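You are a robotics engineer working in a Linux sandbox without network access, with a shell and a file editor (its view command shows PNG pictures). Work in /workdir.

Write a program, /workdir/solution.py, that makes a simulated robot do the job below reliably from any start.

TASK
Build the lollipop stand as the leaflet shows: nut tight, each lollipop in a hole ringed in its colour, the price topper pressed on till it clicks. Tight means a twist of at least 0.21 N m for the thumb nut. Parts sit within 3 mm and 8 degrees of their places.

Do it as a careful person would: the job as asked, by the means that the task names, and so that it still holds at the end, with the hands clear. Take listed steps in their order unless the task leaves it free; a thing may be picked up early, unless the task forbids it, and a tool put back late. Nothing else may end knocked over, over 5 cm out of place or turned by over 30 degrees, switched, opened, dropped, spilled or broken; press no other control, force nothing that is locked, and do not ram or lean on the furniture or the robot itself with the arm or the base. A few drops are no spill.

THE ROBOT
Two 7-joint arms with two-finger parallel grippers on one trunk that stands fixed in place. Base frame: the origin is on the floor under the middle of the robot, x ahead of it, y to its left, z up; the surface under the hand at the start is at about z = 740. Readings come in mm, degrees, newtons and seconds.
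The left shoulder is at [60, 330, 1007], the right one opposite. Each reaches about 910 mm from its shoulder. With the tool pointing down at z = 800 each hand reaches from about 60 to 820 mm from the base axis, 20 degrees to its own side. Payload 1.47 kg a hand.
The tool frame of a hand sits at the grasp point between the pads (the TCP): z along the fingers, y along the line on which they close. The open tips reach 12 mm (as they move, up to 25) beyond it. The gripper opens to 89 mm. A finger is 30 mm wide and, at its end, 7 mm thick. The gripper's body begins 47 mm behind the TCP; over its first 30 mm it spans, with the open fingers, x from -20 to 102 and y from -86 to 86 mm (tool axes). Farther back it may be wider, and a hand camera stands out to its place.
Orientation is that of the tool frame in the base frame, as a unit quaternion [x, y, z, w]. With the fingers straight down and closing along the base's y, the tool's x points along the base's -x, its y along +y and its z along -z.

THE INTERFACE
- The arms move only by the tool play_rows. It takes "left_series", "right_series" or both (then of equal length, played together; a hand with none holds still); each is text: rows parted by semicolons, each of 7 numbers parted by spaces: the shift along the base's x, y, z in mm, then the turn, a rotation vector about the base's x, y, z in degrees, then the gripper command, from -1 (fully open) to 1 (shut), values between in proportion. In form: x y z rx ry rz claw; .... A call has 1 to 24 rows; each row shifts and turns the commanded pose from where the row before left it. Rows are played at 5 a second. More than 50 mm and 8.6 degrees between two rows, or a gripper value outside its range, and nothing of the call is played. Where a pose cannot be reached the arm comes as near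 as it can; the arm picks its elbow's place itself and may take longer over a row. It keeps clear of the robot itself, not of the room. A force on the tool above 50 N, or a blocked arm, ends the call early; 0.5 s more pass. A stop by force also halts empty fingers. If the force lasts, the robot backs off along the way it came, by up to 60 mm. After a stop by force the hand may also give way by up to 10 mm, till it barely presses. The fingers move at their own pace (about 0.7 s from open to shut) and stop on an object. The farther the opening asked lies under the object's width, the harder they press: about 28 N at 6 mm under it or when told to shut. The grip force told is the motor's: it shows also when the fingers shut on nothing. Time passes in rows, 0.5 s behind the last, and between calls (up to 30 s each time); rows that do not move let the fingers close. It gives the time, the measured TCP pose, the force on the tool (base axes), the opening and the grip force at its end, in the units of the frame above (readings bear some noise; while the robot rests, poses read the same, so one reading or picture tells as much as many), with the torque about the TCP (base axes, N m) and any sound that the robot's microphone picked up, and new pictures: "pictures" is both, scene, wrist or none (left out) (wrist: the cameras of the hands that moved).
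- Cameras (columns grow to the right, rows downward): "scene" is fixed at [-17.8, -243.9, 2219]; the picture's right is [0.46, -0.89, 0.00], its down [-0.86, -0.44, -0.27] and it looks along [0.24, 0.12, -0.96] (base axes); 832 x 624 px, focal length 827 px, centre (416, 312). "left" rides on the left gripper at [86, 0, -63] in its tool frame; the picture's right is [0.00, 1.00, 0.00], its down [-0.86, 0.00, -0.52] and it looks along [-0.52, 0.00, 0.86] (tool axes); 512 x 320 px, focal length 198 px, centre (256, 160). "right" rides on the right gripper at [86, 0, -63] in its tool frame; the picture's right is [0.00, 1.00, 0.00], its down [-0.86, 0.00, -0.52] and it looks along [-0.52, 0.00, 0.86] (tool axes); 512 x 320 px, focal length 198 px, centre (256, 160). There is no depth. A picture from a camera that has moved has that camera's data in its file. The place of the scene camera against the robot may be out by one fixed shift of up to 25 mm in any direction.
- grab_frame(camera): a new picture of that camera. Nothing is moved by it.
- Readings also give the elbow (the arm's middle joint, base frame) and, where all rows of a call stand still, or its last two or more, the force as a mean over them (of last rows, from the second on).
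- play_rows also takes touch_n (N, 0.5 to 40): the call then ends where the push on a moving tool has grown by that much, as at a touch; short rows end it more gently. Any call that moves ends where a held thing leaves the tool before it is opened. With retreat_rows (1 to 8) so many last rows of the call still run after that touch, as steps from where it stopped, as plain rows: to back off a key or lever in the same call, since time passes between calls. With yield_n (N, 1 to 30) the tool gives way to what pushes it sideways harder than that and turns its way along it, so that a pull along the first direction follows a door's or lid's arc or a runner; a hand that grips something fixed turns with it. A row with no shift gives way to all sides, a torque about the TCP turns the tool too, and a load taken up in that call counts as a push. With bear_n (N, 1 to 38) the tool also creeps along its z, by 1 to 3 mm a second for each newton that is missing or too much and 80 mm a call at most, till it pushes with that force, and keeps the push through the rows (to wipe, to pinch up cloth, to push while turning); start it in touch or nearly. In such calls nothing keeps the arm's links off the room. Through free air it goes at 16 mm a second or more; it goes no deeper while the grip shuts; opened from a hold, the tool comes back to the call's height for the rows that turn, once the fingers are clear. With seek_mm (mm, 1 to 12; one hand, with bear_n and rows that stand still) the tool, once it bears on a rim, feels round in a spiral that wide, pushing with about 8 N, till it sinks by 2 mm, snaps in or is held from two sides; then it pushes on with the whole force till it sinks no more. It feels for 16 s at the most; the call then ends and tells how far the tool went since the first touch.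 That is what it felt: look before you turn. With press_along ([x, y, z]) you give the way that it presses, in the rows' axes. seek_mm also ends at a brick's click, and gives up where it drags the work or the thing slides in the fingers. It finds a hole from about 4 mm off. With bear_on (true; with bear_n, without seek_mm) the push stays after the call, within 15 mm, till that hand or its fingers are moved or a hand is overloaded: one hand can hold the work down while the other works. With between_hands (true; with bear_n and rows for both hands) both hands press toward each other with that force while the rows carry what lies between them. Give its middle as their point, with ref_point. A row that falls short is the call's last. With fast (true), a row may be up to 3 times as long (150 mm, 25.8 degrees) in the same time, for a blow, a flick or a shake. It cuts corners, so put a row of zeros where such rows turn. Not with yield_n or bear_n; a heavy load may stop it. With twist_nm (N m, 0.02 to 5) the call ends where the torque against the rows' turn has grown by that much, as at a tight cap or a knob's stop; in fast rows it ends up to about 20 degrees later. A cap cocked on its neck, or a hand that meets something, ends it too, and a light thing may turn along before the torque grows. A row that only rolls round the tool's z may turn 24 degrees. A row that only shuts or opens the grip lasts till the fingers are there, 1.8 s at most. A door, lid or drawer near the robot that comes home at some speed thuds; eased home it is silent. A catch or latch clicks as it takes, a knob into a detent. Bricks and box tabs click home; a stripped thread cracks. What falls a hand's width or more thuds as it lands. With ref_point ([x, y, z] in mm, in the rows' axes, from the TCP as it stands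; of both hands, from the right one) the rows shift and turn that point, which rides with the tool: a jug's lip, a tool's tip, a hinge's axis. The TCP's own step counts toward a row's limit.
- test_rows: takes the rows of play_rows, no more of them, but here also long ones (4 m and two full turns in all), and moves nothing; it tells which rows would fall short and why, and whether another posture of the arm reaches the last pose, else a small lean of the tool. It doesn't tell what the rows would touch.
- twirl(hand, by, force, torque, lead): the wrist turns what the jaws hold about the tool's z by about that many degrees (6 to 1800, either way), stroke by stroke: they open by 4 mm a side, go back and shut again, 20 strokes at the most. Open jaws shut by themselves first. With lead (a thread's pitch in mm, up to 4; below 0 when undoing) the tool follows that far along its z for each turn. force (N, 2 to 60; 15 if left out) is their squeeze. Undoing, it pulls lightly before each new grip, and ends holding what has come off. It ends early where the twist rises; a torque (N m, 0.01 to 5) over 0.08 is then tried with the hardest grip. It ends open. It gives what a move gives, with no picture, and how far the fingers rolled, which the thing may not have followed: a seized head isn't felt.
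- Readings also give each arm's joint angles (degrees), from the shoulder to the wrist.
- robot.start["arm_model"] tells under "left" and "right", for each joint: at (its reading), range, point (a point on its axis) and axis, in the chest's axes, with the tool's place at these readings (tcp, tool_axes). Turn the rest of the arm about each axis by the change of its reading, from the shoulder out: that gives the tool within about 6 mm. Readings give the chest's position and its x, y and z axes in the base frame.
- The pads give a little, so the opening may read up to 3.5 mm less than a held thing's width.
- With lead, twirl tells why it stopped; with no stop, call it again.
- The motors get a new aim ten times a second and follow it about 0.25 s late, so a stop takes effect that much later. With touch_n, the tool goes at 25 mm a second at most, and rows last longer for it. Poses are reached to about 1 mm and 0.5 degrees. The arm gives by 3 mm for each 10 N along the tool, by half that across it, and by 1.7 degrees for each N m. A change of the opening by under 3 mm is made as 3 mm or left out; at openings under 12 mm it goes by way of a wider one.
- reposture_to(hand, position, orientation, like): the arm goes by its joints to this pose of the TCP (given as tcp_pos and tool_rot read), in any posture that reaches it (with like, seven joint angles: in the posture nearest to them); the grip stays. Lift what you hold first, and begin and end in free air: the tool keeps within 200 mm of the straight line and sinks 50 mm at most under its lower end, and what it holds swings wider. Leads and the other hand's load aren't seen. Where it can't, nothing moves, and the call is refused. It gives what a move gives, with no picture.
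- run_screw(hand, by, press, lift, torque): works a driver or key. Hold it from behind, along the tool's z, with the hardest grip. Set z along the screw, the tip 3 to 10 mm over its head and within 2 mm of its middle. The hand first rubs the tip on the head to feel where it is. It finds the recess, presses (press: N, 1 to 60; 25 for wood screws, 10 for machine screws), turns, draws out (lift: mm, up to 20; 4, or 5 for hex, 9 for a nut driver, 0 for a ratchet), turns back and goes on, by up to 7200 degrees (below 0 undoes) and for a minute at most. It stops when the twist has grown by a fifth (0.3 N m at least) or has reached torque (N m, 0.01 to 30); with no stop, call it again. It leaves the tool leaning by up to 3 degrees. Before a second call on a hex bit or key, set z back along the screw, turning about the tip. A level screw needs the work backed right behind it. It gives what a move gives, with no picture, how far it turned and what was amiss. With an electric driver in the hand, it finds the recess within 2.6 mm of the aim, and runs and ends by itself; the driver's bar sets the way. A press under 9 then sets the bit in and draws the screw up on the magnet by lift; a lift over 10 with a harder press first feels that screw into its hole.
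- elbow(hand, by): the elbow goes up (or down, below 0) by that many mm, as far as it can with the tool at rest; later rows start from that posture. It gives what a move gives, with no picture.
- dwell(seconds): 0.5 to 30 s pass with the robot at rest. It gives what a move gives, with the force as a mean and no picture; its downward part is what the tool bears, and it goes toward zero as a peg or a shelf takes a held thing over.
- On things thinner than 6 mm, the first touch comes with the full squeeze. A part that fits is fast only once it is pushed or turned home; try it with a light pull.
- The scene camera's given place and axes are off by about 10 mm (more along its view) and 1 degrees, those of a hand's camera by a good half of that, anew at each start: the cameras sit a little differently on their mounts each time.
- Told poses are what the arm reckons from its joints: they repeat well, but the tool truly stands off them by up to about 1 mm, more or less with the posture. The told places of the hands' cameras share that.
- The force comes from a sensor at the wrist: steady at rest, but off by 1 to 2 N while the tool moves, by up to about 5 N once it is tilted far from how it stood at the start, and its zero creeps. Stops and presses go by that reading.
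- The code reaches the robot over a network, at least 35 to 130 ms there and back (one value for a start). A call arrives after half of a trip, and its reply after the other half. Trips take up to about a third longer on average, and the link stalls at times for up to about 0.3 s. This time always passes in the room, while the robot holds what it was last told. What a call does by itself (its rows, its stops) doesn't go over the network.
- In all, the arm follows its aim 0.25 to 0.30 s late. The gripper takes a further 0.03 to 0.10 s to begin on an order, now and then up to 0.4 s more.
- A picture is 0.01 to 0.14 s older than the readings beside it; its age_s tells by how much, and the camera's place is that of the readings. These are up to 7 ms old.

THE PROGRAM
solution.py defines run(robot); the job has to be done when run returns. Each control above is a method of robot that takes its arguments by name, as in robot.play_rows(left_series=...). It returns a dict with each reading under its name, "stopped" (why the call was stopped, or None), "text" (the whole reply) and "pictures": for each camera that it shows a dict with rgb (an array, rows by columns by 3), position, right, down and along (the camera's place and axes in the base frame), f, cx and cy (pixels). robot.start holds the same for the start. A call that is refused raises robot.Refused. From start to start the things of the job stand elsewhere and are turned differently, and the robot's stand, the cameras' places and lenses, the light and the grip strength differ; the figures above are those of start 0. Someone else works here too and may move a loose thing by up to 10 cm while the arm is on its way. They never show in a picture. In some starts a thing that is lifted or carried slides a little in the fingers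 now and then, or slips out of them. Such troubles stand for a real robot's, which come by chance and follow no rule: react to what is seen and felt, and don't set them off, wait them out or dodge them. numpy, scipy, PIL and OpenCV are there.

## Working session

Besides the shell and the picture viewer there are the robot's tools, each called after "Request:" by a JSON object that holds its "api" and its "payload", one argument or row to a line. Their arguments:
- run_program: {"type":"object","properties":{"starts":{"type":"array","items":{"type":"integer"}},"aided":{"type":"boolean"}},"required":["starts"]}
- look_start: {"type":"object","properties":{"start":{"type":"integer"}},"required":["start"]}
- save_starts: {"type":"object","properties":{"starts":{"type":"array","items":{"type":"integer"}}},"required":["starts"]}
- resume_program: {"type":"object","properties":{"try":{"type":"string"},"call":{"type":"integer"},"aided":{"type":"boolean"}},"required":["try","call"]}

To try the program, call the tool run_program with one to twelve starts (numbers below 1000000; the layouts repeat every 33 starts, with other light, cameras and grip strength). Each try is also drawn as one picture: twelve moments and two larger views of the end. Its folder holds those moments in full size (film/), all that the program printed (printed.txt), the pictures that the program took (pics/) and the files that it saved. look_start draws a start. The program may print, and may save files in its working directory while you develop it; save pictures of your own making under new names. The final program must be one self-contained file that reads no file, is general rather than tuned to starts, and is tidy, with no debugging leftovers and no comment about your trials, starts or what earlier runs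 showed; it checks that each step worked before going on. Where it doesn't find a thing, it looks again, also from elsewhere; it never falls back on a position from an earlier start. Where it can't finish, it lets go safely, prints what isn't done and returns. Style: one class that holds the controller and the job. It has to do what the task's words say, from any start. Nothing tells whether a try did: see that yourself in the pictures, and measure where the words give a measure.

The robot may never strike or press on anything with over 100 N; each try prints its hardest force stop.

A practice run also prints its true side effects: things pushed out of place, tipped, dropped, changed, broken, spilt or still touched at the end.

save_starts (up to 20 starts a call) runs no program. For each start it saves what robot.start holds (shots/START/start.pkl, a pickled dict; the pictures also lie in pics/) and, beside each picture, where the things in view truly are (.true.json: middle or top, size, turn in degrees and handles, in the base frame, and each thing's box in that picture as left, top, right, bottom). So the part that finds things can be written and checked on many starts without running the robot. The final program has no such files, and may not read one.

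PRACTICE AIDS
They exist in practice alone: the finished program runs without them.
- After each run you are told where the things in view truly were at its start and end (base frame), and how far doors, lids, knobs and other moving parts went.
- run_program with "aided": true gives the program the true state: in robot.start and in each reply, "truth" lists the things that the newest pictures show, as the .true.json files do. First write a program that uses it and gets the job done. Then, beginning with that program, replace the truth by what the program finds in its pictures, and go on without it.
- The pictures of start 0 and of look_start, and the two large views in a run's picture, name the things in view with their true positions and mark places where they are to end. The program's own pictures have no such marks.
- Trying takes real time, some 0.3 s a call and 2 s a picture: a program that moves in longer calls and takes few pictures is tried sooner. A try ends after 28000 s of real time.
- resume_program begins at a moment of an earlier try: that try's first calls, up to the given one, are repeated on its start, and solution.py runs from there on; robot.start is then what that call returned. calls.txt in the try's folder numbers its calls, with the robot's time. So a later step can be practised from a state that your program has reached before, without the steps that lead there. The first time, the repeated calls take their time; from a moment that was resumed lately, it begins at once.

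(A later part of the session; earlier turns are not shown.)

```bash
cd /workdir && cat src/p_job.py
```

```text
    # ------------------------------------------------------------ the column

    def lying(self, kind):
        things = [t for t in self.loose if t.kind == kind]
        if not things:
            raise Setback(f"no {kind} is to be seen")
        return things

    def holes(self, colour):
        """The free holes ringed in a colour: each as its tier's place in the stack and its ring's number."""
        return [(k, n) for k, part in enumerate(self.stack) for n, ring in enumerate(RINGS.get(part.kind, ()))
                if ring[0] == colour and (k, n) not in self.planted]

    def standing(self, hole):
        """A lollipop as it stands in a hole."""
        colour = RINGS[self.stack[hole[0]].kind][hole[1]][0]
        return make_thing(colour, self.hole_place(hole) + (STICK - HOLE_DEPTH) * UP, DOWN)

    def hole_place(self, hole):
        part = self.stack[hole[0]]
        return part.place + part.rot @ RINGS[part.kind][hole[1]][1]

    def finished_solid(self):
        """The stand as it will be."""
        foot = self.stack[0]
        parts = [make_thing(kind, foot.place + seat * UP, foot.rot) for kind, seat, _ in COLUMN]
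        return solid_of([foot, *parts, *(make_thing(colour, p.place + p.rot @ at + (STICK - HOLE_DEPTH) * UP, DOWN)
                                         for p in parts for colour, at in RINGS.get(p.kind, ()))])

    def crowding(self):
        """The loose parts that the finished stand would cover or keep the hands from."""
        axis, stand = self.stack[0].place, self.finished_solid()
        fixed = solid_of([t for t in self.loose if t.kind in FIXTURES])
        for thing in self.loose:
            near = norm(solid_of([thing])[:, :2] - axis[:2]).min()
            if thing.kind not in (*FIXTURES, "large tier") and near < 190:
                if near < 104 or best_grasp(self.arms, all_grasps(thing), np.r_[stand, fixed], limit=4) is None:
                    yield thing

    def make_room(self):
        """Moves aside what lies too near the foot, while the hands can still get at it."""
        for _ in range(8):
            thing = next((t for t in self.crowding() if best_grasp(self.arms, all_grasps(t), self.solid(t))), None)
            if thing is None:
                return
            self.relocate(thing, HANDS if thing.kind in LYING else ["left"])

    def plan_threading(self, kind, seat, leans):
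        """The best part of a kind, with a grasp that brings it onto the post; and the hands that reach the post."""
        foot, yaws = self.stack[0], np.arange(0, 360, 10)
        solid = solid_of(self.loose + self.stack[1:]) if leans[0] else self.solid()
        costs = {(h, lean): delivery_costs(self.arms[h], [upright_grip(kind, foot.place + seat * UP, yaw, lean) for yaw in yaws],
                                           50, solid, POST_TOP + 15 - seat) + 0.5 * (h not in self.sighted)
                 for h in HANDS for lean in leans}

        def sequel_for(thing):
            def sequel(hand, grasp):
                spins = yaws - grasp.yaw
                if kind in RINGS:
                    spins = azimuth(foot.rot[:, 0]) - azimuth(thing.rot[:, 0]) + np.arange(0, 360, 90)
                dear = costs[hand, grasp.lean][np.round((grasp.yaw + spins) / 10).astype(int) % len(yaws)]
                dear = dear + np.abs(wrap(spins)) / 300
                return dear.min(), spins[dear.argmin()]
            return sequel
        plans = [(best_grasp(self.arms, upright_grasps(t, leans), self.solid(t), sequel_for(t)), t) for t in self.lying(kind)]
        able = [h for h in HANDS if any(np.isfinite(costs[h, lean]).any() for lean in leans)]
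        return *min(plans, key=lambda plan: plan[0].cost if plan[0] else np.inf), able

    def thread(self, kind, seat, leans):
        """Brings a part down the post onto its seat."""
        self.sight_stand("left")
        if kind == "large tier":
            self.make_room()
        for _ in range(7):
            grasp, thing, able = self.plan_threading(kind, seat, leans)
            if not able:
                raise Setback("no hand reaches the post")
            if grasp is None:
                self.relocate(thing, able[:1])
            elif grasp.hand not in self.sighted:
                self.sight_stand(grasp.hand)
            elif self.pick(thing, grasp):
                break
        else:
            raise Setback(f"no hand can bring the {kind} to the post")
        hand = grasp.hand
        yaw = azimuth(self.carried(hand).rot[:, 0]) + grasp.plan
        if kind in RINGS:
            yaw += wrap(azimuth(self.stack[0].rot[:, 0]) - yaw, 90)
        self.travel(hand, self.on_post(hand, POST_TOP + 15, yaw), look=True)
        self.check_stand(hand)
        self.lower(hand, seat, yaw)
        self.stack.append(make_thing(kind, self.stack[0].place + seat * UP, turn(azimuth(self.carried(hand).rot[:, 0]) * UP)))
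        if kind == "nut" and self.holding(hand):
            self.screw(hand)
        else:
            self.release(hand, 50)
        self.leave_post(hand)

    def leave_post(self, hand):
        self.shift(hand, (TABLE + POST_TOP + 45 - self.aim[hand][0][2]) * UP, step=25, look=True)
        self.check_stand(hand)

    def on_post(self, hand, height, yaw):
        """The tool's pose that holds its part upright on the post's axis."""
        return compose((self.stack[0].place + height * UP, turn(yaw * UP)), inverse(pose_of(self.held[hand])))

    def check_stand(self, hand):
        """Checks the stand's place by a hand's newest picture, as far as its load leaves the stand in sight."""
        gauge = self.gauges()[-1]
        seen = fit([altered(gauge, views=[self.view_past_load(hand)])], (8, 4, 2, 1.5))
        if seen.sighted >= 40 and (seen.support < 0.3 or norm(seen.place - gauge.place) > 5):
            raise Setback("the stand is not where it was")

    def lower(self, hand, seat, yaw):
        """Lowers a held part over the stud and along the post till it bears on its seat, or slips down to it."""
        held, twists, stalls = self.held[hand], [7, -7, 14, -14, 22, -22, 30, -30, 38, -38, 45], 0
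        end = seat + 7 * (held.kind == "nut")
        self.settle(hand, self.on_post(hand, POST_TOP + 3, yaw), held.place)
        self.check_load(hand)
        while self.holding(hand):
            height = self.height(hand)
            if height < end - 9:
                raise Setback(f"the {held.kind} met no seat")
            if stalls == 3 or norm((self.carried(hand).place - self.stack[0].place)[:2]) > 11:
                raise Setback(f"the {held.kind} does not go down the post")
            goal, step = next((goal, step) for goal, step in ((POST_TOP - 8, 2), (max(TAPER[1], end + 6), 5),
                                                              (max(TAPER[0], end + 6), 3), (end + 6, 5), (end - 12, 2))
                              if goal < height - 2)
            if not self.shift(hand, (goal - height) * UP, step=step, touch_n=4) or not self.holding(hand):
                continue
            height = self.height(hand)
            if height < end + 2.5:
                return
            self.move(hand, rest=3, bear_n=5, seek_mm=4 + 2 * stalls if height > POST_TOP - 6 else 2, press_along=[0, 0, -1])
            if self.height(hand) < height - 2:
                stalls = 0
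            elif height < min(end + 12, POST_TOP - 8):
                return
            elif held.kind in RINGS and TAPER[0] < height < TAPER[1] and twists:
                self.shift(hand, (TAPER[1] - height) * UP, step=5)
                self.settle(hand, self.on_post(hand, TAPER[1], yaw + twists.pop(0)), held.place)
            else:
                stalls += 1
                self.shift(hand, 4 * UP)
                self.settle(hand, self.on_post(hand, height + 4, yaw), held.place)

    def height(self, hand):
        """How high over the table a hand has its load."""
        return self.carried(hand).place[2] - TABLE

    def screw(self, hand):
        """Turns the nut between the fingers down the thread till it is tight."""
        self.held[hand] = None
        for _ in range(6):
            stopped = self.call("twirl", hand=hand, by=1080, force=20, torque=TIGHT, lead=PITCH)["stopped"]
            self.aim[hand], self.gap[hand] = self.pose(hand), self.opening(hand)
            if stopped and "torque asked for" in stopped:
                self.tight = True
                return
        raise Setback("the nut does not come tight")

    def tighten(self):
        """Takes hold again of a nut that sits loose on the stud, and tightens it."""
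        nut = altered(self.stack[-1], place=self.stack[-1].place + 4 * UP)
        grasp = best_grasp(self.arms, upright_grasps(nut, (0,)), solid_of(self.loose + self.stack[:-2]))
        if grasp is None:
            raise Setback("no hand reaches the nut")
        if grasp.hand not in self.sighted:
            return self.sight_stand(grasp.hand)
        self.park(OTHER[grasp.hand])
        self.gap[grasp.hand] = grasp.opening
        self.travel(grasp.hand, raised(grasp.pose, HOVER), look=True)
        self.check_stand(grasp.hand)
        self.settle(grasp.hand, raised(grasp.pose, 25))
        if self.shift(grasp.hand, -25 * UP, step=5, touch_n=4) or not self.pinch(grasp.hand, grasp.width):
            raise self.mishap(grasp.hand, grasp.pose, "the fingers did not close on the nut")
        self.screw(grasp.hand)
        self.leave_post(grasp.hand)

    # --------------------------------------------------------- the lollipops

    def plan_passing(self, kind, targets):
        """The best thing of a kind, with a grasp from which it can be stood at one of the targets.

        The targets are places for the thing, by a key each. A thing that lies has to pass to the other hand."""
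        solid, ends = self.solid(), {}
        yaws = np.arange(0, 360, 15) if kind in COLOURS else azimuth(self.stack[0].rot[:, 0]) + np.arange(0, 360, 90)
        for hand in HANDS:
            for lean in STANDING_LEANS:
                options = [(key, (place - rot @ axial_grip(kind, lean)[0], rot))
                           for key, place in targets.items() for rot in (tool_axes(yaw, lean) for yaw in yaws)]
                costs = delivery_costs(self.arms[hand], [pose for _, pose in options], 36, solid, 50)
                if kind in COLOURS:
                    mouths = np.array([self.hole_place(hole) for hole, _ in options])
                    costs += blindness([raised(pose, HOLE_DEPTH + 8) for _, pose in options], mouths, solid)
                ends[hand, lean] = costs.min() + abs(lean + 5) / 15 + 0.5 * (hand not in self.sighted), options[costs.argmin()]

        def sequel_for(thing):
            def sequel(hand, grasp):
                if on_socket(thing):
                    cost, (key, pose) = ends[hand, grasp.lean]
                    return cost, (hand, grasp.lean, None, key, pose)
                giving, best = compose(inverse(pose_of(thing)), grasp.pose), (np.inf, None)
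                for lean in STANDING_LEANS:
                    cost, (key, pose) = ends[OTHER[hand], lean]
                    for taking in taking_poses(kind, giving, lean) if cost < best[0] else ():
                        total = cost + tightness(passing_room(giving, grasp.width + 22, taking), 15, 5)
                        best = min(best, (total, (OTHER[hand], lean, taking, key, pose)), key=lambda entry: entry[0])
                return best
            return sequel
        best = None, self.lying(kind)[0]
        for thing in self.lying(kind):
            grasps = stick_grasps if kind in COLOURS else sign_grasps if on_socket(thing) else socket_grasps
            grasp = best_grasp(self.arms, grasps(thing), self.solid(thing), sequel_for(thing), best[0].cost if best[0] else np.inf)
            best = (grasp, thing) if grasp else best
        return best

    def fetch(self, kind, targets):
        """Gets a lollipop or the topper into the hand that is to stand it. Gives the hand, the target's key and the pose."""
        for _ in range(8):
            grasp, thing = self.plan_passing(kind, targets())
            if grasp is None:
                self.relocate(thing, HANDS)
                continue
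            hand, lean, taking, key, pose = grasp.plan
            if hand not in self.sighted:
                self.sight_stand(hand)
            elif self.pick(thing, grasp):
                if hand != grasp.hand:
                    self.hand_over(grasp.hand, lean, taking)
                return hand, key, pose
        raise Setback(f"no hand can bring the {kind} to the stand")

    def plant(self, colour):
        """Stands a lollipop in a free hole of its colour."""
        hand, hole, pose = self.fetch(colour, lambda: {hole: self.standing(hole).place for hole in self.holes(colour)})
        self.held[hand].slack = vec(1.2, 0.3, 3.5, 0.02, 0.02, 0.02)
        self.travel(hand, raised(pose, HOLE_DEPTH + 30), look=True)
        toward = unit(pose[1][:, 0] * vec(1, 1, 0))
        for offset in (0, 0, 2, -2, 3.5, -3.5):
            views = [self.view_past_load(hand)]
            self.aim_stick(hand, self.find_ring(hole, views), pose[1])
            if self.insert(hand, self.find_ring(hole, views + [self.view_past_load(hand)]) + offset * toward, pose[1]):
                break
        else:
            raise self.mishap(hand, pose, f"the {colour} lollipop does not go into its hole")
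        self.release(hand, 38)
        self.shift(hand, 45 * UP, step=15, look=True)
        self.planted.add(hole)
        if shows(self.standing(hole), [self.view(hand)]) is False:
            raise Setback(f"the {colour} lollipop does not stand in its hole")

    def find_ring(self, hole, views):
        """The place of a hole, by its ring in some views."""
        lollipop = self.standing(hole)
        ring = fit([altered(lollipop, place=self.hole_place(hole), rot=np.eye(3), parts=[spot(lollipop.kind, 9.25, 0)],
                            solid=beads(0 * UP), slack=ROUND, views=views)], (7, 4, 2, 1.5))
        if ring.support < 0.4:
            raise Setback(f"the {lollipop.kind} ring is not where it was")
        return ring.place

    def insert(self, hand, mouth, rot):
        """Lowers the held stick into a hole, and tells whether it bears on the bottom.

        If it meets the tier's top instead, that tells just how far it stands out from the hand, and it is lifted again."""
        tip, pose = self.stick_pose(hand, mouth, rot)
        self.move(hand, raised(pose, 13), step=12)
        self.settle(hand, raised(pose, 7), tip)
        touched = self.shift(hand, -(HOLE_DEPTH + 14) * UP, step=2.5, touch_n=3)
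        self.check_load(hand)
        depth, held = pose[0][2] - self.pose(hand)[0][2], self.held[hand]
        if touched and depth > 7:
            return True
        if touched:
            self.held[hand] = altered(held, place=held.place - (depth + 1) * held.rot[:, 2], slack=vec(2, 0.3, 0.3, 0.02, 0.02, 0.02))
        self.shift(hand, (max(depth, 0) + 26) * UP, step=10, look=True)
        return False

    def aim_stick(self, hand, mouth, rot):
        """Holds a lollipop's tip before plain wood beside a hole, where it shows best, and measures how it points."""
        view, held, solid = self.view(hand), self.held[hand], self.solid()
        tip, (_, upright) = self.stick_pose(hand, mouth, rot)
        sight = unit(upright @ (CAMERA - tip))
        spots = mouth + np.concatenate([away * heading(np.arange(0, 360, 20.0)) for away in (18, 24)])
        patch = slab(14, 8, 0, 3)[:, :3] @ turn(azimuth(sight) * UP).T - 3 * unit(sight * vec(1, 1, 0))
        tips = spots + 18 / sight[2] * sight
        poses = [(place - upright @ tip, upright) for place in tips]
        axis = self.stack[0].place[:2]
        overhang = norm((spots[:, None] + patch)[..., :2] - axis).max(1) - norm(mouth[:2] - axis) - 9
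        costs = (30 * (1 - shown([view], "wood", spots[:, None] + patch).mean(1)) + np.maximum(overhang, 0) / 2 + norm(tips - mouth) / 15
                 + blindness(poses, tips, solid) + tightness(self.room_at(hand, poses, solid, cKDTree(solid[:, :3])), 10, 4))
        if np.isfinite(costs.min()):
            self.move(hand, poses[costs.argmin()], step=15, look=True)
        view = self.view(hand)
        view = in_frame(view, *view.tool)
        head = fit([altered(held, views=[view])], (6, 3, 2, 1.5)).place
        way, clarity = held_stick(view, head, held.rot[:, 2])
        self.held[hand] = put(held, (head, frame(way, EX) if clarity > 0.2 else held.rot))
        if norm(rot @ self.held[hand].rot[:, 2] + UP) > 0.25:
            raise Setback(f"the {held.kind} lollipop sits askew in the fingers")

    def stick_pose(self, hand, target, rot):
        """A held stick's tip in the tool frame, and the tool's pose, near some axes, that stands it upright at a target."""
        held = self.held[hand]
        tip, rot = held.place + STICK * held.rot[:, 2], swing(rot @ held.rot[:, 2], -UP) @ rot
        return tip, (target - rot @ tip, rot)

    # ------------------------------------------------------------ the topper

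    def crown(self):
        """Presses the price topper onto the stud till it clicks.

        It first sets the socket's rim on the stud, to feel how far the socket stands out from the hand."""
        hand, _, (place, rot) = self.fetch("topper", lambda: {"stud": self.stack[0].place + STUD * UP})
        self.travel(hand, raised((place, rot), 45), look=True)
        self.check_stand(hand)
        view = self.view(hand)
        self.find_socket(hand, view)
        self.touch_stud(hand, rot, 8 * rot[:, 1], 10)
        self.held[hand].place = self.held[hand].place + (POST_TOP - self.height(hand)) * UP @ rot
        self.find_socket(hand, view)
        self.sounds = ""
        for reach in (4, 7, 10):
            self.shift(hand, (POST_TOP + 4 - self.height(hand)) * UP, step=5)
            self.touch_stud(hand, rot, 0 * UP, 4)
            self.move(hand, rest=8, bear_n=8, press_along=[0, 0, -1])
            if self.height(hand) > POST_TOP - 4:
                self.move(hand, rest=3, bear_n=8, seek_mm=reach, press_along=[0, 0, -1])
            if self.height(hand) < POST_TOP - 4:
                break
        else:
            raise Setback("the topper does not go onto the stud")
        self.press_home(hand)
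        self.stack.append(put(self.held[hand], (self.stack[0].place + STUD * UP, self.carried(hand).rot)))
        self.release(hand, 30)
        self.shift(hand, 60 * UP, step=15)

    def find_socket(self, hand, view):
        """Measures in a view how far the held topper's socket lies off the tool's axis."""
        held = self.held[hand]
        socket = fit([altered(held, parts=held.parts[:1], views=[in_frame(view, *view.tool)],
                              slack=vec(4, 0.5, 0.02, 0.02, 0.02, 0.02))], (6, 4, 2, 1.5))
        if socket.support < 0.3:
            raise Setback("the topper sits askew in the fingers")
        self.held[hand] = put(held, pose_of(socket))

    def touch_stud(self, hand, rot, aside, height):
        """Lowers the topper, from a height over the stud and so far aside of it, till it touches."""
        socket = self.held[hand].place
        self.settle(hand, (self.stack[0].place + (POST_TOP + height) * UP + aside - rot @ socket, rot), socket)
        touched = self.shift(hand, -(height + 12) * UP, step=2, touch_n=3)
        self.check_load(hand)
        if not touched:
            raise Setback("the topper does not meet the stud")

    def press_home(self, hand):
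        """Presses ever harder on the topper till it snaps; failing that, tries with a light pull whether it is fast."""
        for force in (16, 24, 32, 38, 38):
            if "snap" in self.sounds:
                break
            self.move(hand, rest=10, bear_n=force, press_along=[0, 0, -1])
        height = self.height(hand)
        self.move(hand, rest=6, bear_n=1, press_along=[0, 0, -1])
        if "snap" not in self.sounds:
            self.shift(hand, 8 * UP, step=1, touch_n=3)
            if self.height(hand) > height + 2:
                raise Setback("the topper does not click")

    # --------------------------------------------------------------- the job

    def back_off(self, hand):
        """Takes a hand straight up from whatever it was at."""
        if self.held[hand] is None:
            self.grip(hand, max(self.gap[hand], min(self.opening(hand) + 15, 50)))
        place = self.aim[hand][0]
        near = self.stack and norm(place[:2] - self.stack[0].place[:2]) < 130
        clear = TABLE + (POST_TOP + (105 if self.held[hand] is not None else 70) if near else 110)
        if place[2] < clear:
            self.shift(hand, (clear - place[2]) * UP, step=20)

    def free_hands(self):
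        """Lays down what the hands hold, and parks them."""
        for hand in HANDS:
            self.back_off(hand)
        for hand in sorted(HANDS, key=lambda h: self.held[h] is not None):
            if self.held[hand] is not None:
                self.lay_down(hand)
            self.park(hand)

    def persist(self, done, step, *arguments):
        """Works at a step till it is done; after a setback it frees the hands and takes a fresh look at everything."""
        setbacks, troubled = 0, False
        while troubled or not done():
            try:
                if troubled:
                    self.free_hands()
                    self.survey()
                    troubled = False
                else:
                    step(*arguments)
                    setbacks, self.vacated = 0, []
            except Setback as setback:
                print(f"Setback: {setback}.")
                setbacks, troubled = setbacks + 1, True
                if setbacks > PATIENCE:
                    raise

    def undone(self):
        """What is still to do."""
        tasks = [f"put the {kind} on the post" for kind, _, _ in COLUMN[max(len(self.stack) - 1, 0):]]
        tasks += ["tighten the nut"] * (not self.tight)
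        for colour in COLOURS:
            count = COUNTS[colour] - sum(t.kind == colour for t in self.built())
            tasks += [f"stand {count} {colour} lollipop(s)"] * (count > 0)
        return tasks + ["press the topper on"] * (len(self.stack) < len(COLUMN) + 2)

    def work(self):
        """Does the leaflet's steps in their order, looks the stand over, and makes good what is missing."""
        self.persist(lambda: self.stack, self.find_foot)
        for count, part in enumerate(COLUMN, 2):
            self.persist(lambda: len(self.stack) >= count, self.thread, *part)
        self.persist(lambda: self.tight, self.tighten)
        for _ in range(3):
            for colour in COLOURS:
                self.persist(lambda: not self.holes(colour), self.plant, colour)
            self.persist(lambda: len(self.stack) > len(COLUMN) + 1, self.crown)
            self.free_hands()
            self.survey()
            if not any(self.holes(colour) for colour in COLOURS):
                return

    def find_foot(self):
        self.survey()
        if not self.stack:
            raise Setback("the stand's foot is not to be seen")

    def let_go(self):
        """Frees the hands; where that fails, sets a load down gently right below its hand."""
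        try:
            self.free_hands()
        except Setback:
            for hand in HANDS:
                if self.held[hand] is not None:
                    self.shift(hand, (TABLE - self.aim[hand][0][2]) * UP, step=5, touch_n=2.5)
                    self.release(hand, 50)
                    self.back_off(hand)

    def build(self):
        try:
            self.work()
        except Setback as setback:
            print(f"Stopping: {setback}.")
        self.let_go()
        print("Not done: " + "; ".join(self.undone()) + "." if self.undone() else "The stand is built.")


def run(robot):
    StandBuilder(robot).build()
```

```bash
cd /workdir && cat src/m_motion.py src/n_seeing.py
```

```text
# ----------------------------------------------------------------- the job

# The parts in the leaflet's order, each with its seat's height over the table and the tool's leans that clear the post.
COLUMN = (("spacer", 16, (35, 39)), ("large tier", 38, (30, 34)), ("spacer", 80, (27, 31)),
          ("small tier", 102, (0, -12, 12)), ("collar", 140, (0, -10, 10)), ("nut", 149, (0,)))
TAPER = (110, 137)
PITCH, TIGHT = 1.25, 0.3
PATIENCE = 7
GAUGES = ("foot", "large tier", "small tier")
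# Passes over the table: x, the cameras' yaw, and the left hand's y at each stop; the right hand keeps 600 from it.
SURVEYS = (((470, 235, (100, 290, 480)), (570, 120, (560, 370, 180))),
           ((340, 130, (520, 340, 160)), (450, 200, (60, 240, 420))),
           ((380, 180, (110, 330, 550)), (600, 170, (460, 290, 120))))


class Setback(Exception):
    """A step has failed in a way that a fresh look may mend."""


class StandBuilder:
    """The controller of both arms, and the job."""

    def __init__(self, robot):
        self.robot = robot
        self.state = dict(robot.start)
        chest, chest_axes = np.array(self.state["chest position"]), np.array(self.state["chest axes"])
        self.arms = {h: arm_from_model(robot.start["arm_model"][h], chest, chest_axes) for h in HANDS}
        self.aim = {h: self.pose(h) for h in HANDS}
        self.gap = dict.fromkeys(HANDS, FULL_GAP)
        self.held = dict.fromkeys(HANDS)
        self.mounts = {h: np.zeros(6) for h in HANDS}
        self.balance = {}
        self.references = []
        self.loose = []
        self.stack = []
        self.planted = set()
        self.vacated = []
        self.sighted = set()
        self.sounds = ""
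        self.tight = False

    # ------------------------------------------------------------ controller

    def pose(self, hand):
        return np.array(self.state[f"{hand}_tcp_pos"]), Rotation.from_quat(self.state[f"{hand}_tool_rot"]).as_matrix()

    def opening(self, hand):
        return self.state[f"{hand}_finger_gap"]

    def joints(self, hand):
        return np.array(self.state[f"{hand}_joint angles"])

    def call(self, control, **options):
        try:
            reply = getattr(self.robot, control)(**options)
        except self.robot.Refused as refusal:
            raise Setback(f"{control} was refused ({refusal})") from refusal
        self.state.update(reply)
        self.sounds += "".join(line for line in reply["text"].split("\n") if line.startswith("heard"))
        return reply

    def steps(self, hand, path, step, sweep):
        """Cuts a path of poses into steps of at most step mm and sweep degrees; gives the pose after each."""
        poses = [self.aim[hand]]
        for place, rot in path:
            start, start_rot = poses[-1]
            spin = rotvec(rot @ start_rot.T)
            count = max(1, int(np.ceil(max(norm(place - start) / step, norm(spin) / sweep))))
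            poses += [(start + s * (place - start), turn(s * spin) @ start_rot) for s in np.arange(1, count + 1) / count]
        return poses[1:]

    def rows(self, hand, poses):
        claw = 1 - 2 * self.gap[hand] / FULL_GAP
        rows = [np.r_[b[0] - a[0], rotvec(b[1] @ a[1].T), claw] for a, b in zip([self.aim[hand], *poses], poses)]
        return "; ".join(" ".join(f"{value:.4f}" for value in row) for row in rows)

    def play(self, paths, step=48.0, sweep=8.4, rest=0, look=False, **options):
        """Plays a path of poses for each hand named. Gives why it was stopped, if it was."""
        series = {h: self.steps(h, path, step, sweep) for h, path in paths.items()}
        length = max(len(poses) for poses in series.values()) + max(rest, look)
        for first in range(0, length, 24):
            part = {h: (poses + poses[-1:] * length)[first:min(first + 24, length)] for h, poses in series.items()}
            texts = {f"{h}_series": self.rows(h, poses) for h, poses in part.items()}
            pictures = "wrist" if look and first + 24 >= length else "none"
            stopped = self.call("play_rows", pictures=pictures, **texts, **options)["stopped"]
            for hand, poses in part.items():
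                self.aim[hand] = self.commanded(hand, poses, stopped, options)
            if stopped or any(norm(self.aim[h][0] - poses[-1][0]) > 1 for h, poses in part.items()):
                break
        return stopped

    def commanded(self, hand, poses, stopped, options):
        """The pose that the next rows will start from."""
        place, rot = self.pose(hand)
        if "bear_n" in options or stopped and "on the row's line" not in stopped:
            return place, rot
        if stopped:
            start, way = self.aim[hand][0], unit(poses[-1][0] - self.aim[hand][0])
            return start + way * ((place - start) @ way), min(poses, key=lambda pose: norm(pose[0] - place))[1]
        return (place, rot) if "out of reach" in self.state["text"] or not self.stands_at(hand, poses[-1]) else poses[-1]

    def stands_at(self, hand, pose):
        place, rot = self.pose(hand)
        return norm(place - pose[0]) < 6 and norm(rotvec(rot @ pose[1].T)) < 4

    def move(self, hand, pose=None, **options):
        """Moves a hand in a straight line."""
        return self.play({hand: [pose or self.aim[hand]]}, **options)

    def shift(self, hand, by, **options):
        return self.move(hand, (self.aim[hand][0] + by, self.aim[hand][1]), **options)

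    def grip(self, hand, gap, **options):
        """Drives the fingers to an opening, and waits for them."""
        self.gap[hand] = float(np.clip(gap, 0, FULL_GAP))
        self.move(hand, **options)

    def settle(self, hand, pose, point=0 * UP):
        """Moves a hand to a pose, and corrects it till a point of the tool truly stands plumb with its place."""
        self.move(hand, pose, step=12, rest=1)
        for _ in range(2):
            error = (compose(pose, (point, np.eye(3)))[0] - compose(self.pose(hand), (point, np.eye(3)))[0]) * vec(1, 1, 0)
            if norm(error) < 0.7:
                break
            self.shift(hand, 0.65 * error, rest=1)

    def route(self, hand, pose, height=0.0, insets=(0, 0), bulge=0.0):
        """A path to a pose that turns the wrist the way round which its joints allow.

        It keeps to a height but for a share of its length at each end, and bulges toward the robot."""
        (start, start_rot), (place, rot) = self.aim[hand], pose
        arm = self.arms[hand]
        between = forward(arm, np.radians(np.linspace(self.joints(hand), postures(arm, place, rot)[0][0], 12)))[1]
        yaws = np.unwrap([split_rotation(r)[1] for r in [start_rot, *between, rot]], period=360)
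        first, last = np.r_[split_rotation(start_rot)[0], yaws[0]], np.r_[split_rotation(rot)[0], yaws[-1]]
        count = int(np.ceil(max((norm(place - start) + 2 * bulge) / 45, norm(last - first) / 8, 1 + 3 * any(insets))))
        path = []
        for s in np.linspace(0, 1, count + 1):
            point, angles = start + s * (place - start) - bulge * np.sin(np.pi * s) * EX, first + s * (last - first)
            point[2] += max(height - point[2], 0) * min([1] + [way / inset for way, inset in zip((s, 1 - s), insets) if inset])
            path.append((point, turn(angles[:3]) @ tool_axes(angles[3])))
        return path[int(path[0][0][2] < start[2] + 0.5):] + [pose] * int(path[-1][0][2] > place[2] + 0.5)

    def room_at(self, hand, poses, solid, tree):
        """The room that a hand and its load have at each of some poses."""
        gaps = {self.gap[hand], self.opening(hand)} if self.held[hand] is None else {self.opening(hand)}
        room = np.array([min(clearance(pose, gap, solid) for gap in gaps) for pose in poses])
        if self.held[hand] is not None:
            load = solid_of([self.held[hand]])
            load = load[::len(load) // 150 + 1]
            for k, pose in enumerate(poses):
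                body = placed(load, *pose)
                away, nearest = tree.query(body[:, :3])
                room[k] = min(room[k], (np.minimum(away - solid[nearest, 3], body[:, 2] - TABLE) - body[:, 3]).min())
        return room

    def in_reach(self, hand, path):
        """Asks the robot whether an arm can follow a path from where it stands."""
        poses = self.steps(hand, path, 48, 8.4)
        poses = [poses[k] for k in np.unique(np.linspace(0, len(poses) - 1, 24).round().astype(int))]
        return "fall short" not in self.call("test_rows", **{f"{hand}_series": self.rows(hand, poses)})["text"]

    def free_way(self, hand, pose, onward=()):
        """The lowest path to a pose that is free and in reach, or None. The arm must have room for onward poses too."""
        arm, now, other = self.arms[hand], self.joints(hand), OTHER[hand]
        solid = np.r_[self.solid(), gripper_solid(self.pose(other), self.opening(other)),
                      solid_of([self.carried(other)] if self.held[other] is not None else [])]
        tree = cKDTree(solid[:, :3])
        wanted = min(19, *self.room_at(hand, [self.aim[hand], pose], solid, tree), *arm_clearance(arm, [now], solid)) - 1
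        low = min(self.aim[hand][0][2], pose[0][2])
        ways = [()] + [(height, insets, bulge) for bulge in (0, 110) for height in range(880, 1200, 55) if height > low
                       for insets in ((0.3, 0.3), (0, 0), (0, 0.6), (0.6, 0))]
        best, limit = None, np.inf
        for rank, way in enumerate(ways):
            if 0.05 * rank >= limit:
                break
            path = self.route(hand, pose, *way)
            poses = self.steps(hand, path, 24, 9)
            joints = tracked(arm, now, self.steps(hand, [*path, *onward], 24, 9))
            room = min(*self.room_at(hand, poses, solid, tree), *arm_clearance(arm, joints, solid))
            beyond = np.isinf(postures(arm, *(np.array(part) for part in zip(*poses)))[1])
            cost = 0.05 * rank + 0.3 * beyond.sum() + max(wanted - room, 0) * 0.5
            if cost < limit and room > min(wanted, 3) and self.in_reach(hand, path):
                best, limit = path, cost
        return best

    def travel(self, hand, pose, *onward, **options):
        """Takes a hand to a pose through free air; where its arm cannot get there from here, by way of its parking place."""
        for detour in (self.swivel(hand) > 90 and self.held[hand] is None, True):
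            if detour:
                self.park(hand)
            self.raise_elbow(hand)
            path = self.free_way(hand, pose, onward)
            if path is not None:
                stopped = self.play({hand: path}, **options)
                self.check_load(hand)
                if stopped:
                    raise self.mishap(hand, pose, f"the {hand} hand met something on its way")
                if self.stands_at(hand, pose):
                    return
        raise self.mishap(hand, pose, f"the {hand} hand finds no way to where it is needed")

    def swivel(self, hand):
        return abs(self.joints(hand)[2])

    def raise_elbow(self, hand):
        """Brings up an elbow that has sunk to the side."""
        if 30 < self.swivel(hand) <= 90:
            self.call("elbow", hand=hand, by=300)

    def mishap(self, hand, pose, what):
        """A setback at a pose, which later plans are to shun."""
        self.arms[hand].mishaps.append(pose)
        return Setback(what)

    def park(self, hand):
        """Takes a hand out of the other's way, and straightens its arm's posture."""
        pose = vec(310, 560 * SIDE[hand], 1040), tool_axes(180 + 35 * SIDE[hand])
        if norm(self.aim[hand][0] - pose[0]) > 10:
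            self.raise_elbow(hand)
            path = self.free_way(hand, pose)
            if path is not None:
                self.play({hand: path})
            if not self.stands_at(hand, pose):
                inward = (self.arms[hand].points[0] - self.aim[hand][0]) * vec(1, 1, 0)
                self.shift(hand, max(1120 - self.aim[hand][0][2], 0) * UP + unit(inward) * max(norm(inward) - 480, 0))
        self.raise_elbow(hand)
        if self.swivel(hand) > 45 or not self.stands_at(hand, pose):
            self.repose(hand, pose)
        self.check_load(hand)

    def repose(self, hand, pose):
        """Takes an arm by its joints, from high in the air, to a pose with the elbow up."""
        if self.pose(hand)[0][2] < 1030:
            raise Setback(f"the {hand} hand is stuck low over the table")
        try:
            self.call("reposture_to", hand=hand, position=pose[0].tolist(), like=postures(self.arms[hand], *pose)[0][0].tolist(),
                      orientation=Rotation.from_matrix(pose[1]).as_quat().tolist())
        except Setback:
            if not self.stands_at(hand, pose):
                raise
        self.aim[hand] = self.pose(hand)

    # ---------------------------------------------------------------- seeing

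    def view(self, hand):
        """A hand camera's newest picture."""
        if hand not in (self.state["pictures"] or {}):
            self.move(hand, look=True)
        view = make_view(self.state["pictures"][hand], hand, self.pose(hand), self.opening(hand), self.mounts[hand])
        if hand in self.balance:
            find_tones(view, self.balance[hand])
        return view

    def view_past_load(self, hand):
        return behind(self.view(hand), [self.carried(hand)] if self.held[hand] is not None else [])

    def built(self):
        return self.stack + [self.standing(hole) for hole in self.planted]

    def solid(self, without=None):
        return solid_of([t for t in self.loose + self.built() if t is not without])

    def carried(self, hand):
        """What a hand holds, where it is now."""
        return put(self.held[hand], compose(self.pose(hand), pose_of(self.held[hand])))

    def gauges(self):
        """The topmost two of the parts that show well where the stand is."""
        return [t for t in self.stack if t.kind in GAUGES][-2:]

    def follow(self, fits):
        """Moves the stand to where fits of its gauges show it. Each tier has play on the post, and so a turn of its own."""
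        for gauge, seen in zip(self.gauges(), fits):
            if credibility(seen) > 0.5:
                spin = wrap(azimuth(seen.rot[:, 0]) - azimuth(gauge.rot[:, 0]), 90) * (gauge.kind in RINGS)
                for part in [gauge, self.stack[0]] if gauge.kind == "large tier" and abs(spin) > 8 else [gauge]:
                    part.rot = turn(spin * UP) @ part.rot
                for part in self.stack:
                    part.place = vec(*seen.place[:2], part.place[2])

    def find_stand(self, views, region):
        """Finds the stand again by its widest part, wherever in a region it has got to. Gives how far that is."""
        widest = self.stack[2 * (len(self.stack) > 2)]
        was = widest.place
        places = [(was, 0)] + candidates(views, widest.kind, region, 2, was[2])
        seen = max((examine(views, widest.kind, place, yaw, level=was[2]) for place, yaw in places), key=lambda t: t.support)
        if credibility(seen) < 0.5:
            raise Setback("the stand is not to be seen")
        self.follow([examine(views, t.kind, vec(*seen.place[:2], t.place[2]), 0, level=t.place[2]) for t in self.gauges()])
        return norm(widest.place - was)

    def scan(self, passes):
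        """Pictures of the table from above, taken with both hands."""
        views, solid = [], self.solid()
        self.gap = dict.fromkeys(HANDS, FULL_GAP)
        for x, yaw, stops in passes:
            for y in stops:
                height = 1010 + 50 * (len(self.stack) > len(COLUMN) + 1)
                poses = {h: (vec(x, y - 300 + 300 * SIDE[h], height), tool_axes(yaw, -31)) for h in HANDS}
                if min(clearance(pose, FULL_GAP, solid) for pose in poses.values()) > 25:
                    self.play({h: self.route(h, poses[h], height) for h in HANDS}, look=True)
                    views += [self.view(h) for h in HANDS]
        return views

    def calibrate(self, views):
        """Learns each camera's colour cast and mounting from the first pictures of the table."""
        for hand in HANDS:
            self.balance[hand] = table_colour([v for v in views if v.hand == hand])
        for view in views:
            find_tones(view, self.balance[view.hand])
        marks = [altered(t, views=views) for t in detect(views, ("foot", "large tier", "block"), WHOLE_TABLE, rough=True)]
        fit(marks, (14, 8, 5, 3, 2), self.mounts)
        self.references = detect(views, [k for k in SEARCH if k not in COLOURS], WHOLE_TABLE)
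        self.references = [t for t in self.references if t.kind not in ("leaflet", "topper", "peg block")]
        fit(self.references, (3, 2), self.mounts)

    def missing(self):
        known = [t.kind for t in self.loose + self.built()]
        return [kind for kind, count in COUNTS.items() if known.count(kind) < count]

    def count_planted(self, views):
        """Notes in which holes some views show a lollipop."""
        for hole in [*self.planted, *(hole for colour in COLOURS for hole in self.holes(colour))]:
            stands = shows(self.standing(hole), views)
            if stands:
                self.planted.add(hole)
            elif stands is False:
                self.planted.discard(hole)

    def survey(self):
        """Finds everything on the table; while something is missing, looks again from elsewhere."""
        views = []
        for passes in SURVEYS:
            views = views[-12:] + self.scan(passes)
            if not self.balance:
                self.calibrate(views)
            if not self.stack:
                self.stack = detect(views, ["foot"], WHOLE_TABLE)
            elif self.find_stand(views, WHOLE_TABLE) > 4:
                self.sighted.clear()
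            if len(self.stack) > len(COLUMN):
                self.count_planted(views)
            known = self.loose if passes is not SURVEYS[0] else []
            found = detect(views, [k for k in SEARCH if k != "foot"], WHOLE_TABLE, self.built() + known)
            self.loose = known + found
            for thing in self.loose + self.stack:
                thing.views = []
            for thing in filter(vague, found):
                hand = "left" if thing.place[1] > 0 else "right"
                self.look_closer(hand, thing)
                self.park(hand)
            if not self.missing():
                break

    def look_round(self, hand, target, distance, count):
        """Pictures of a place from several sides."""
        self.park(OTHER[hand])
        self.gap[hand] = FULL_GAP
        views = []
        for pose in viewpoints(self.arms[hand], target, distance, count, self.solid()):
            self.travel(hand, pose, look=True)
            views.append(self.view(hand))
        return views

    def look_closer(self, hand, thing):
        """Finds a loose thing afresh from nearby, within the distance that it may have been moved; else gives None."""
        views = self.look_round(hand, thing.place, 230, 3)
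        self.loose = [t for t in self.loose if t is not thing]
        found = detect(views, [thing.kind], (thing.place[:2] - 150, thing.place[:2] + 150), self.loose + self.built())
        found = [altered(t, views=[]) for t in found if t.stick > 0.12]
        self.loose += found
        return min(found, key=lambda t: norm(t.place - thing.place), default=None)

    def sight_stand(self, hand):
        """Measures with one hand's camera just where the stand is and how it is turned."""
        for _ in range(3):
            if hand in self.sighted:
                return
            axis = self.stack[0].place
            views = self.look_round(hand, axis + 90 * UP, 215 + 40 * bool(self.planted), 4)
            if self.find_stand(views, (axis[:2] - 150, axis[:2] + 150)) < 15:
                marks = [altered(t, views=views) for t in self.gauges()]
                fit(self.references + marks, (5, 3, 2, 1.5), self.mounts)
                if credibility(marks[-1]) < 0.8:
                    raise Setback("the stand is not to be seen")
                self.references = self.references[:9] + marks
                self.follow(marks)
                if marks[-1].kind == "foot":
                    self.stack[0].rot = turn(post_yaw(views, self.stack[0].place) * UP)
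                self.sighted.add(hand)
        if hand not in self.sighted:
            raise Setback("the stand does not stay where it is")
```

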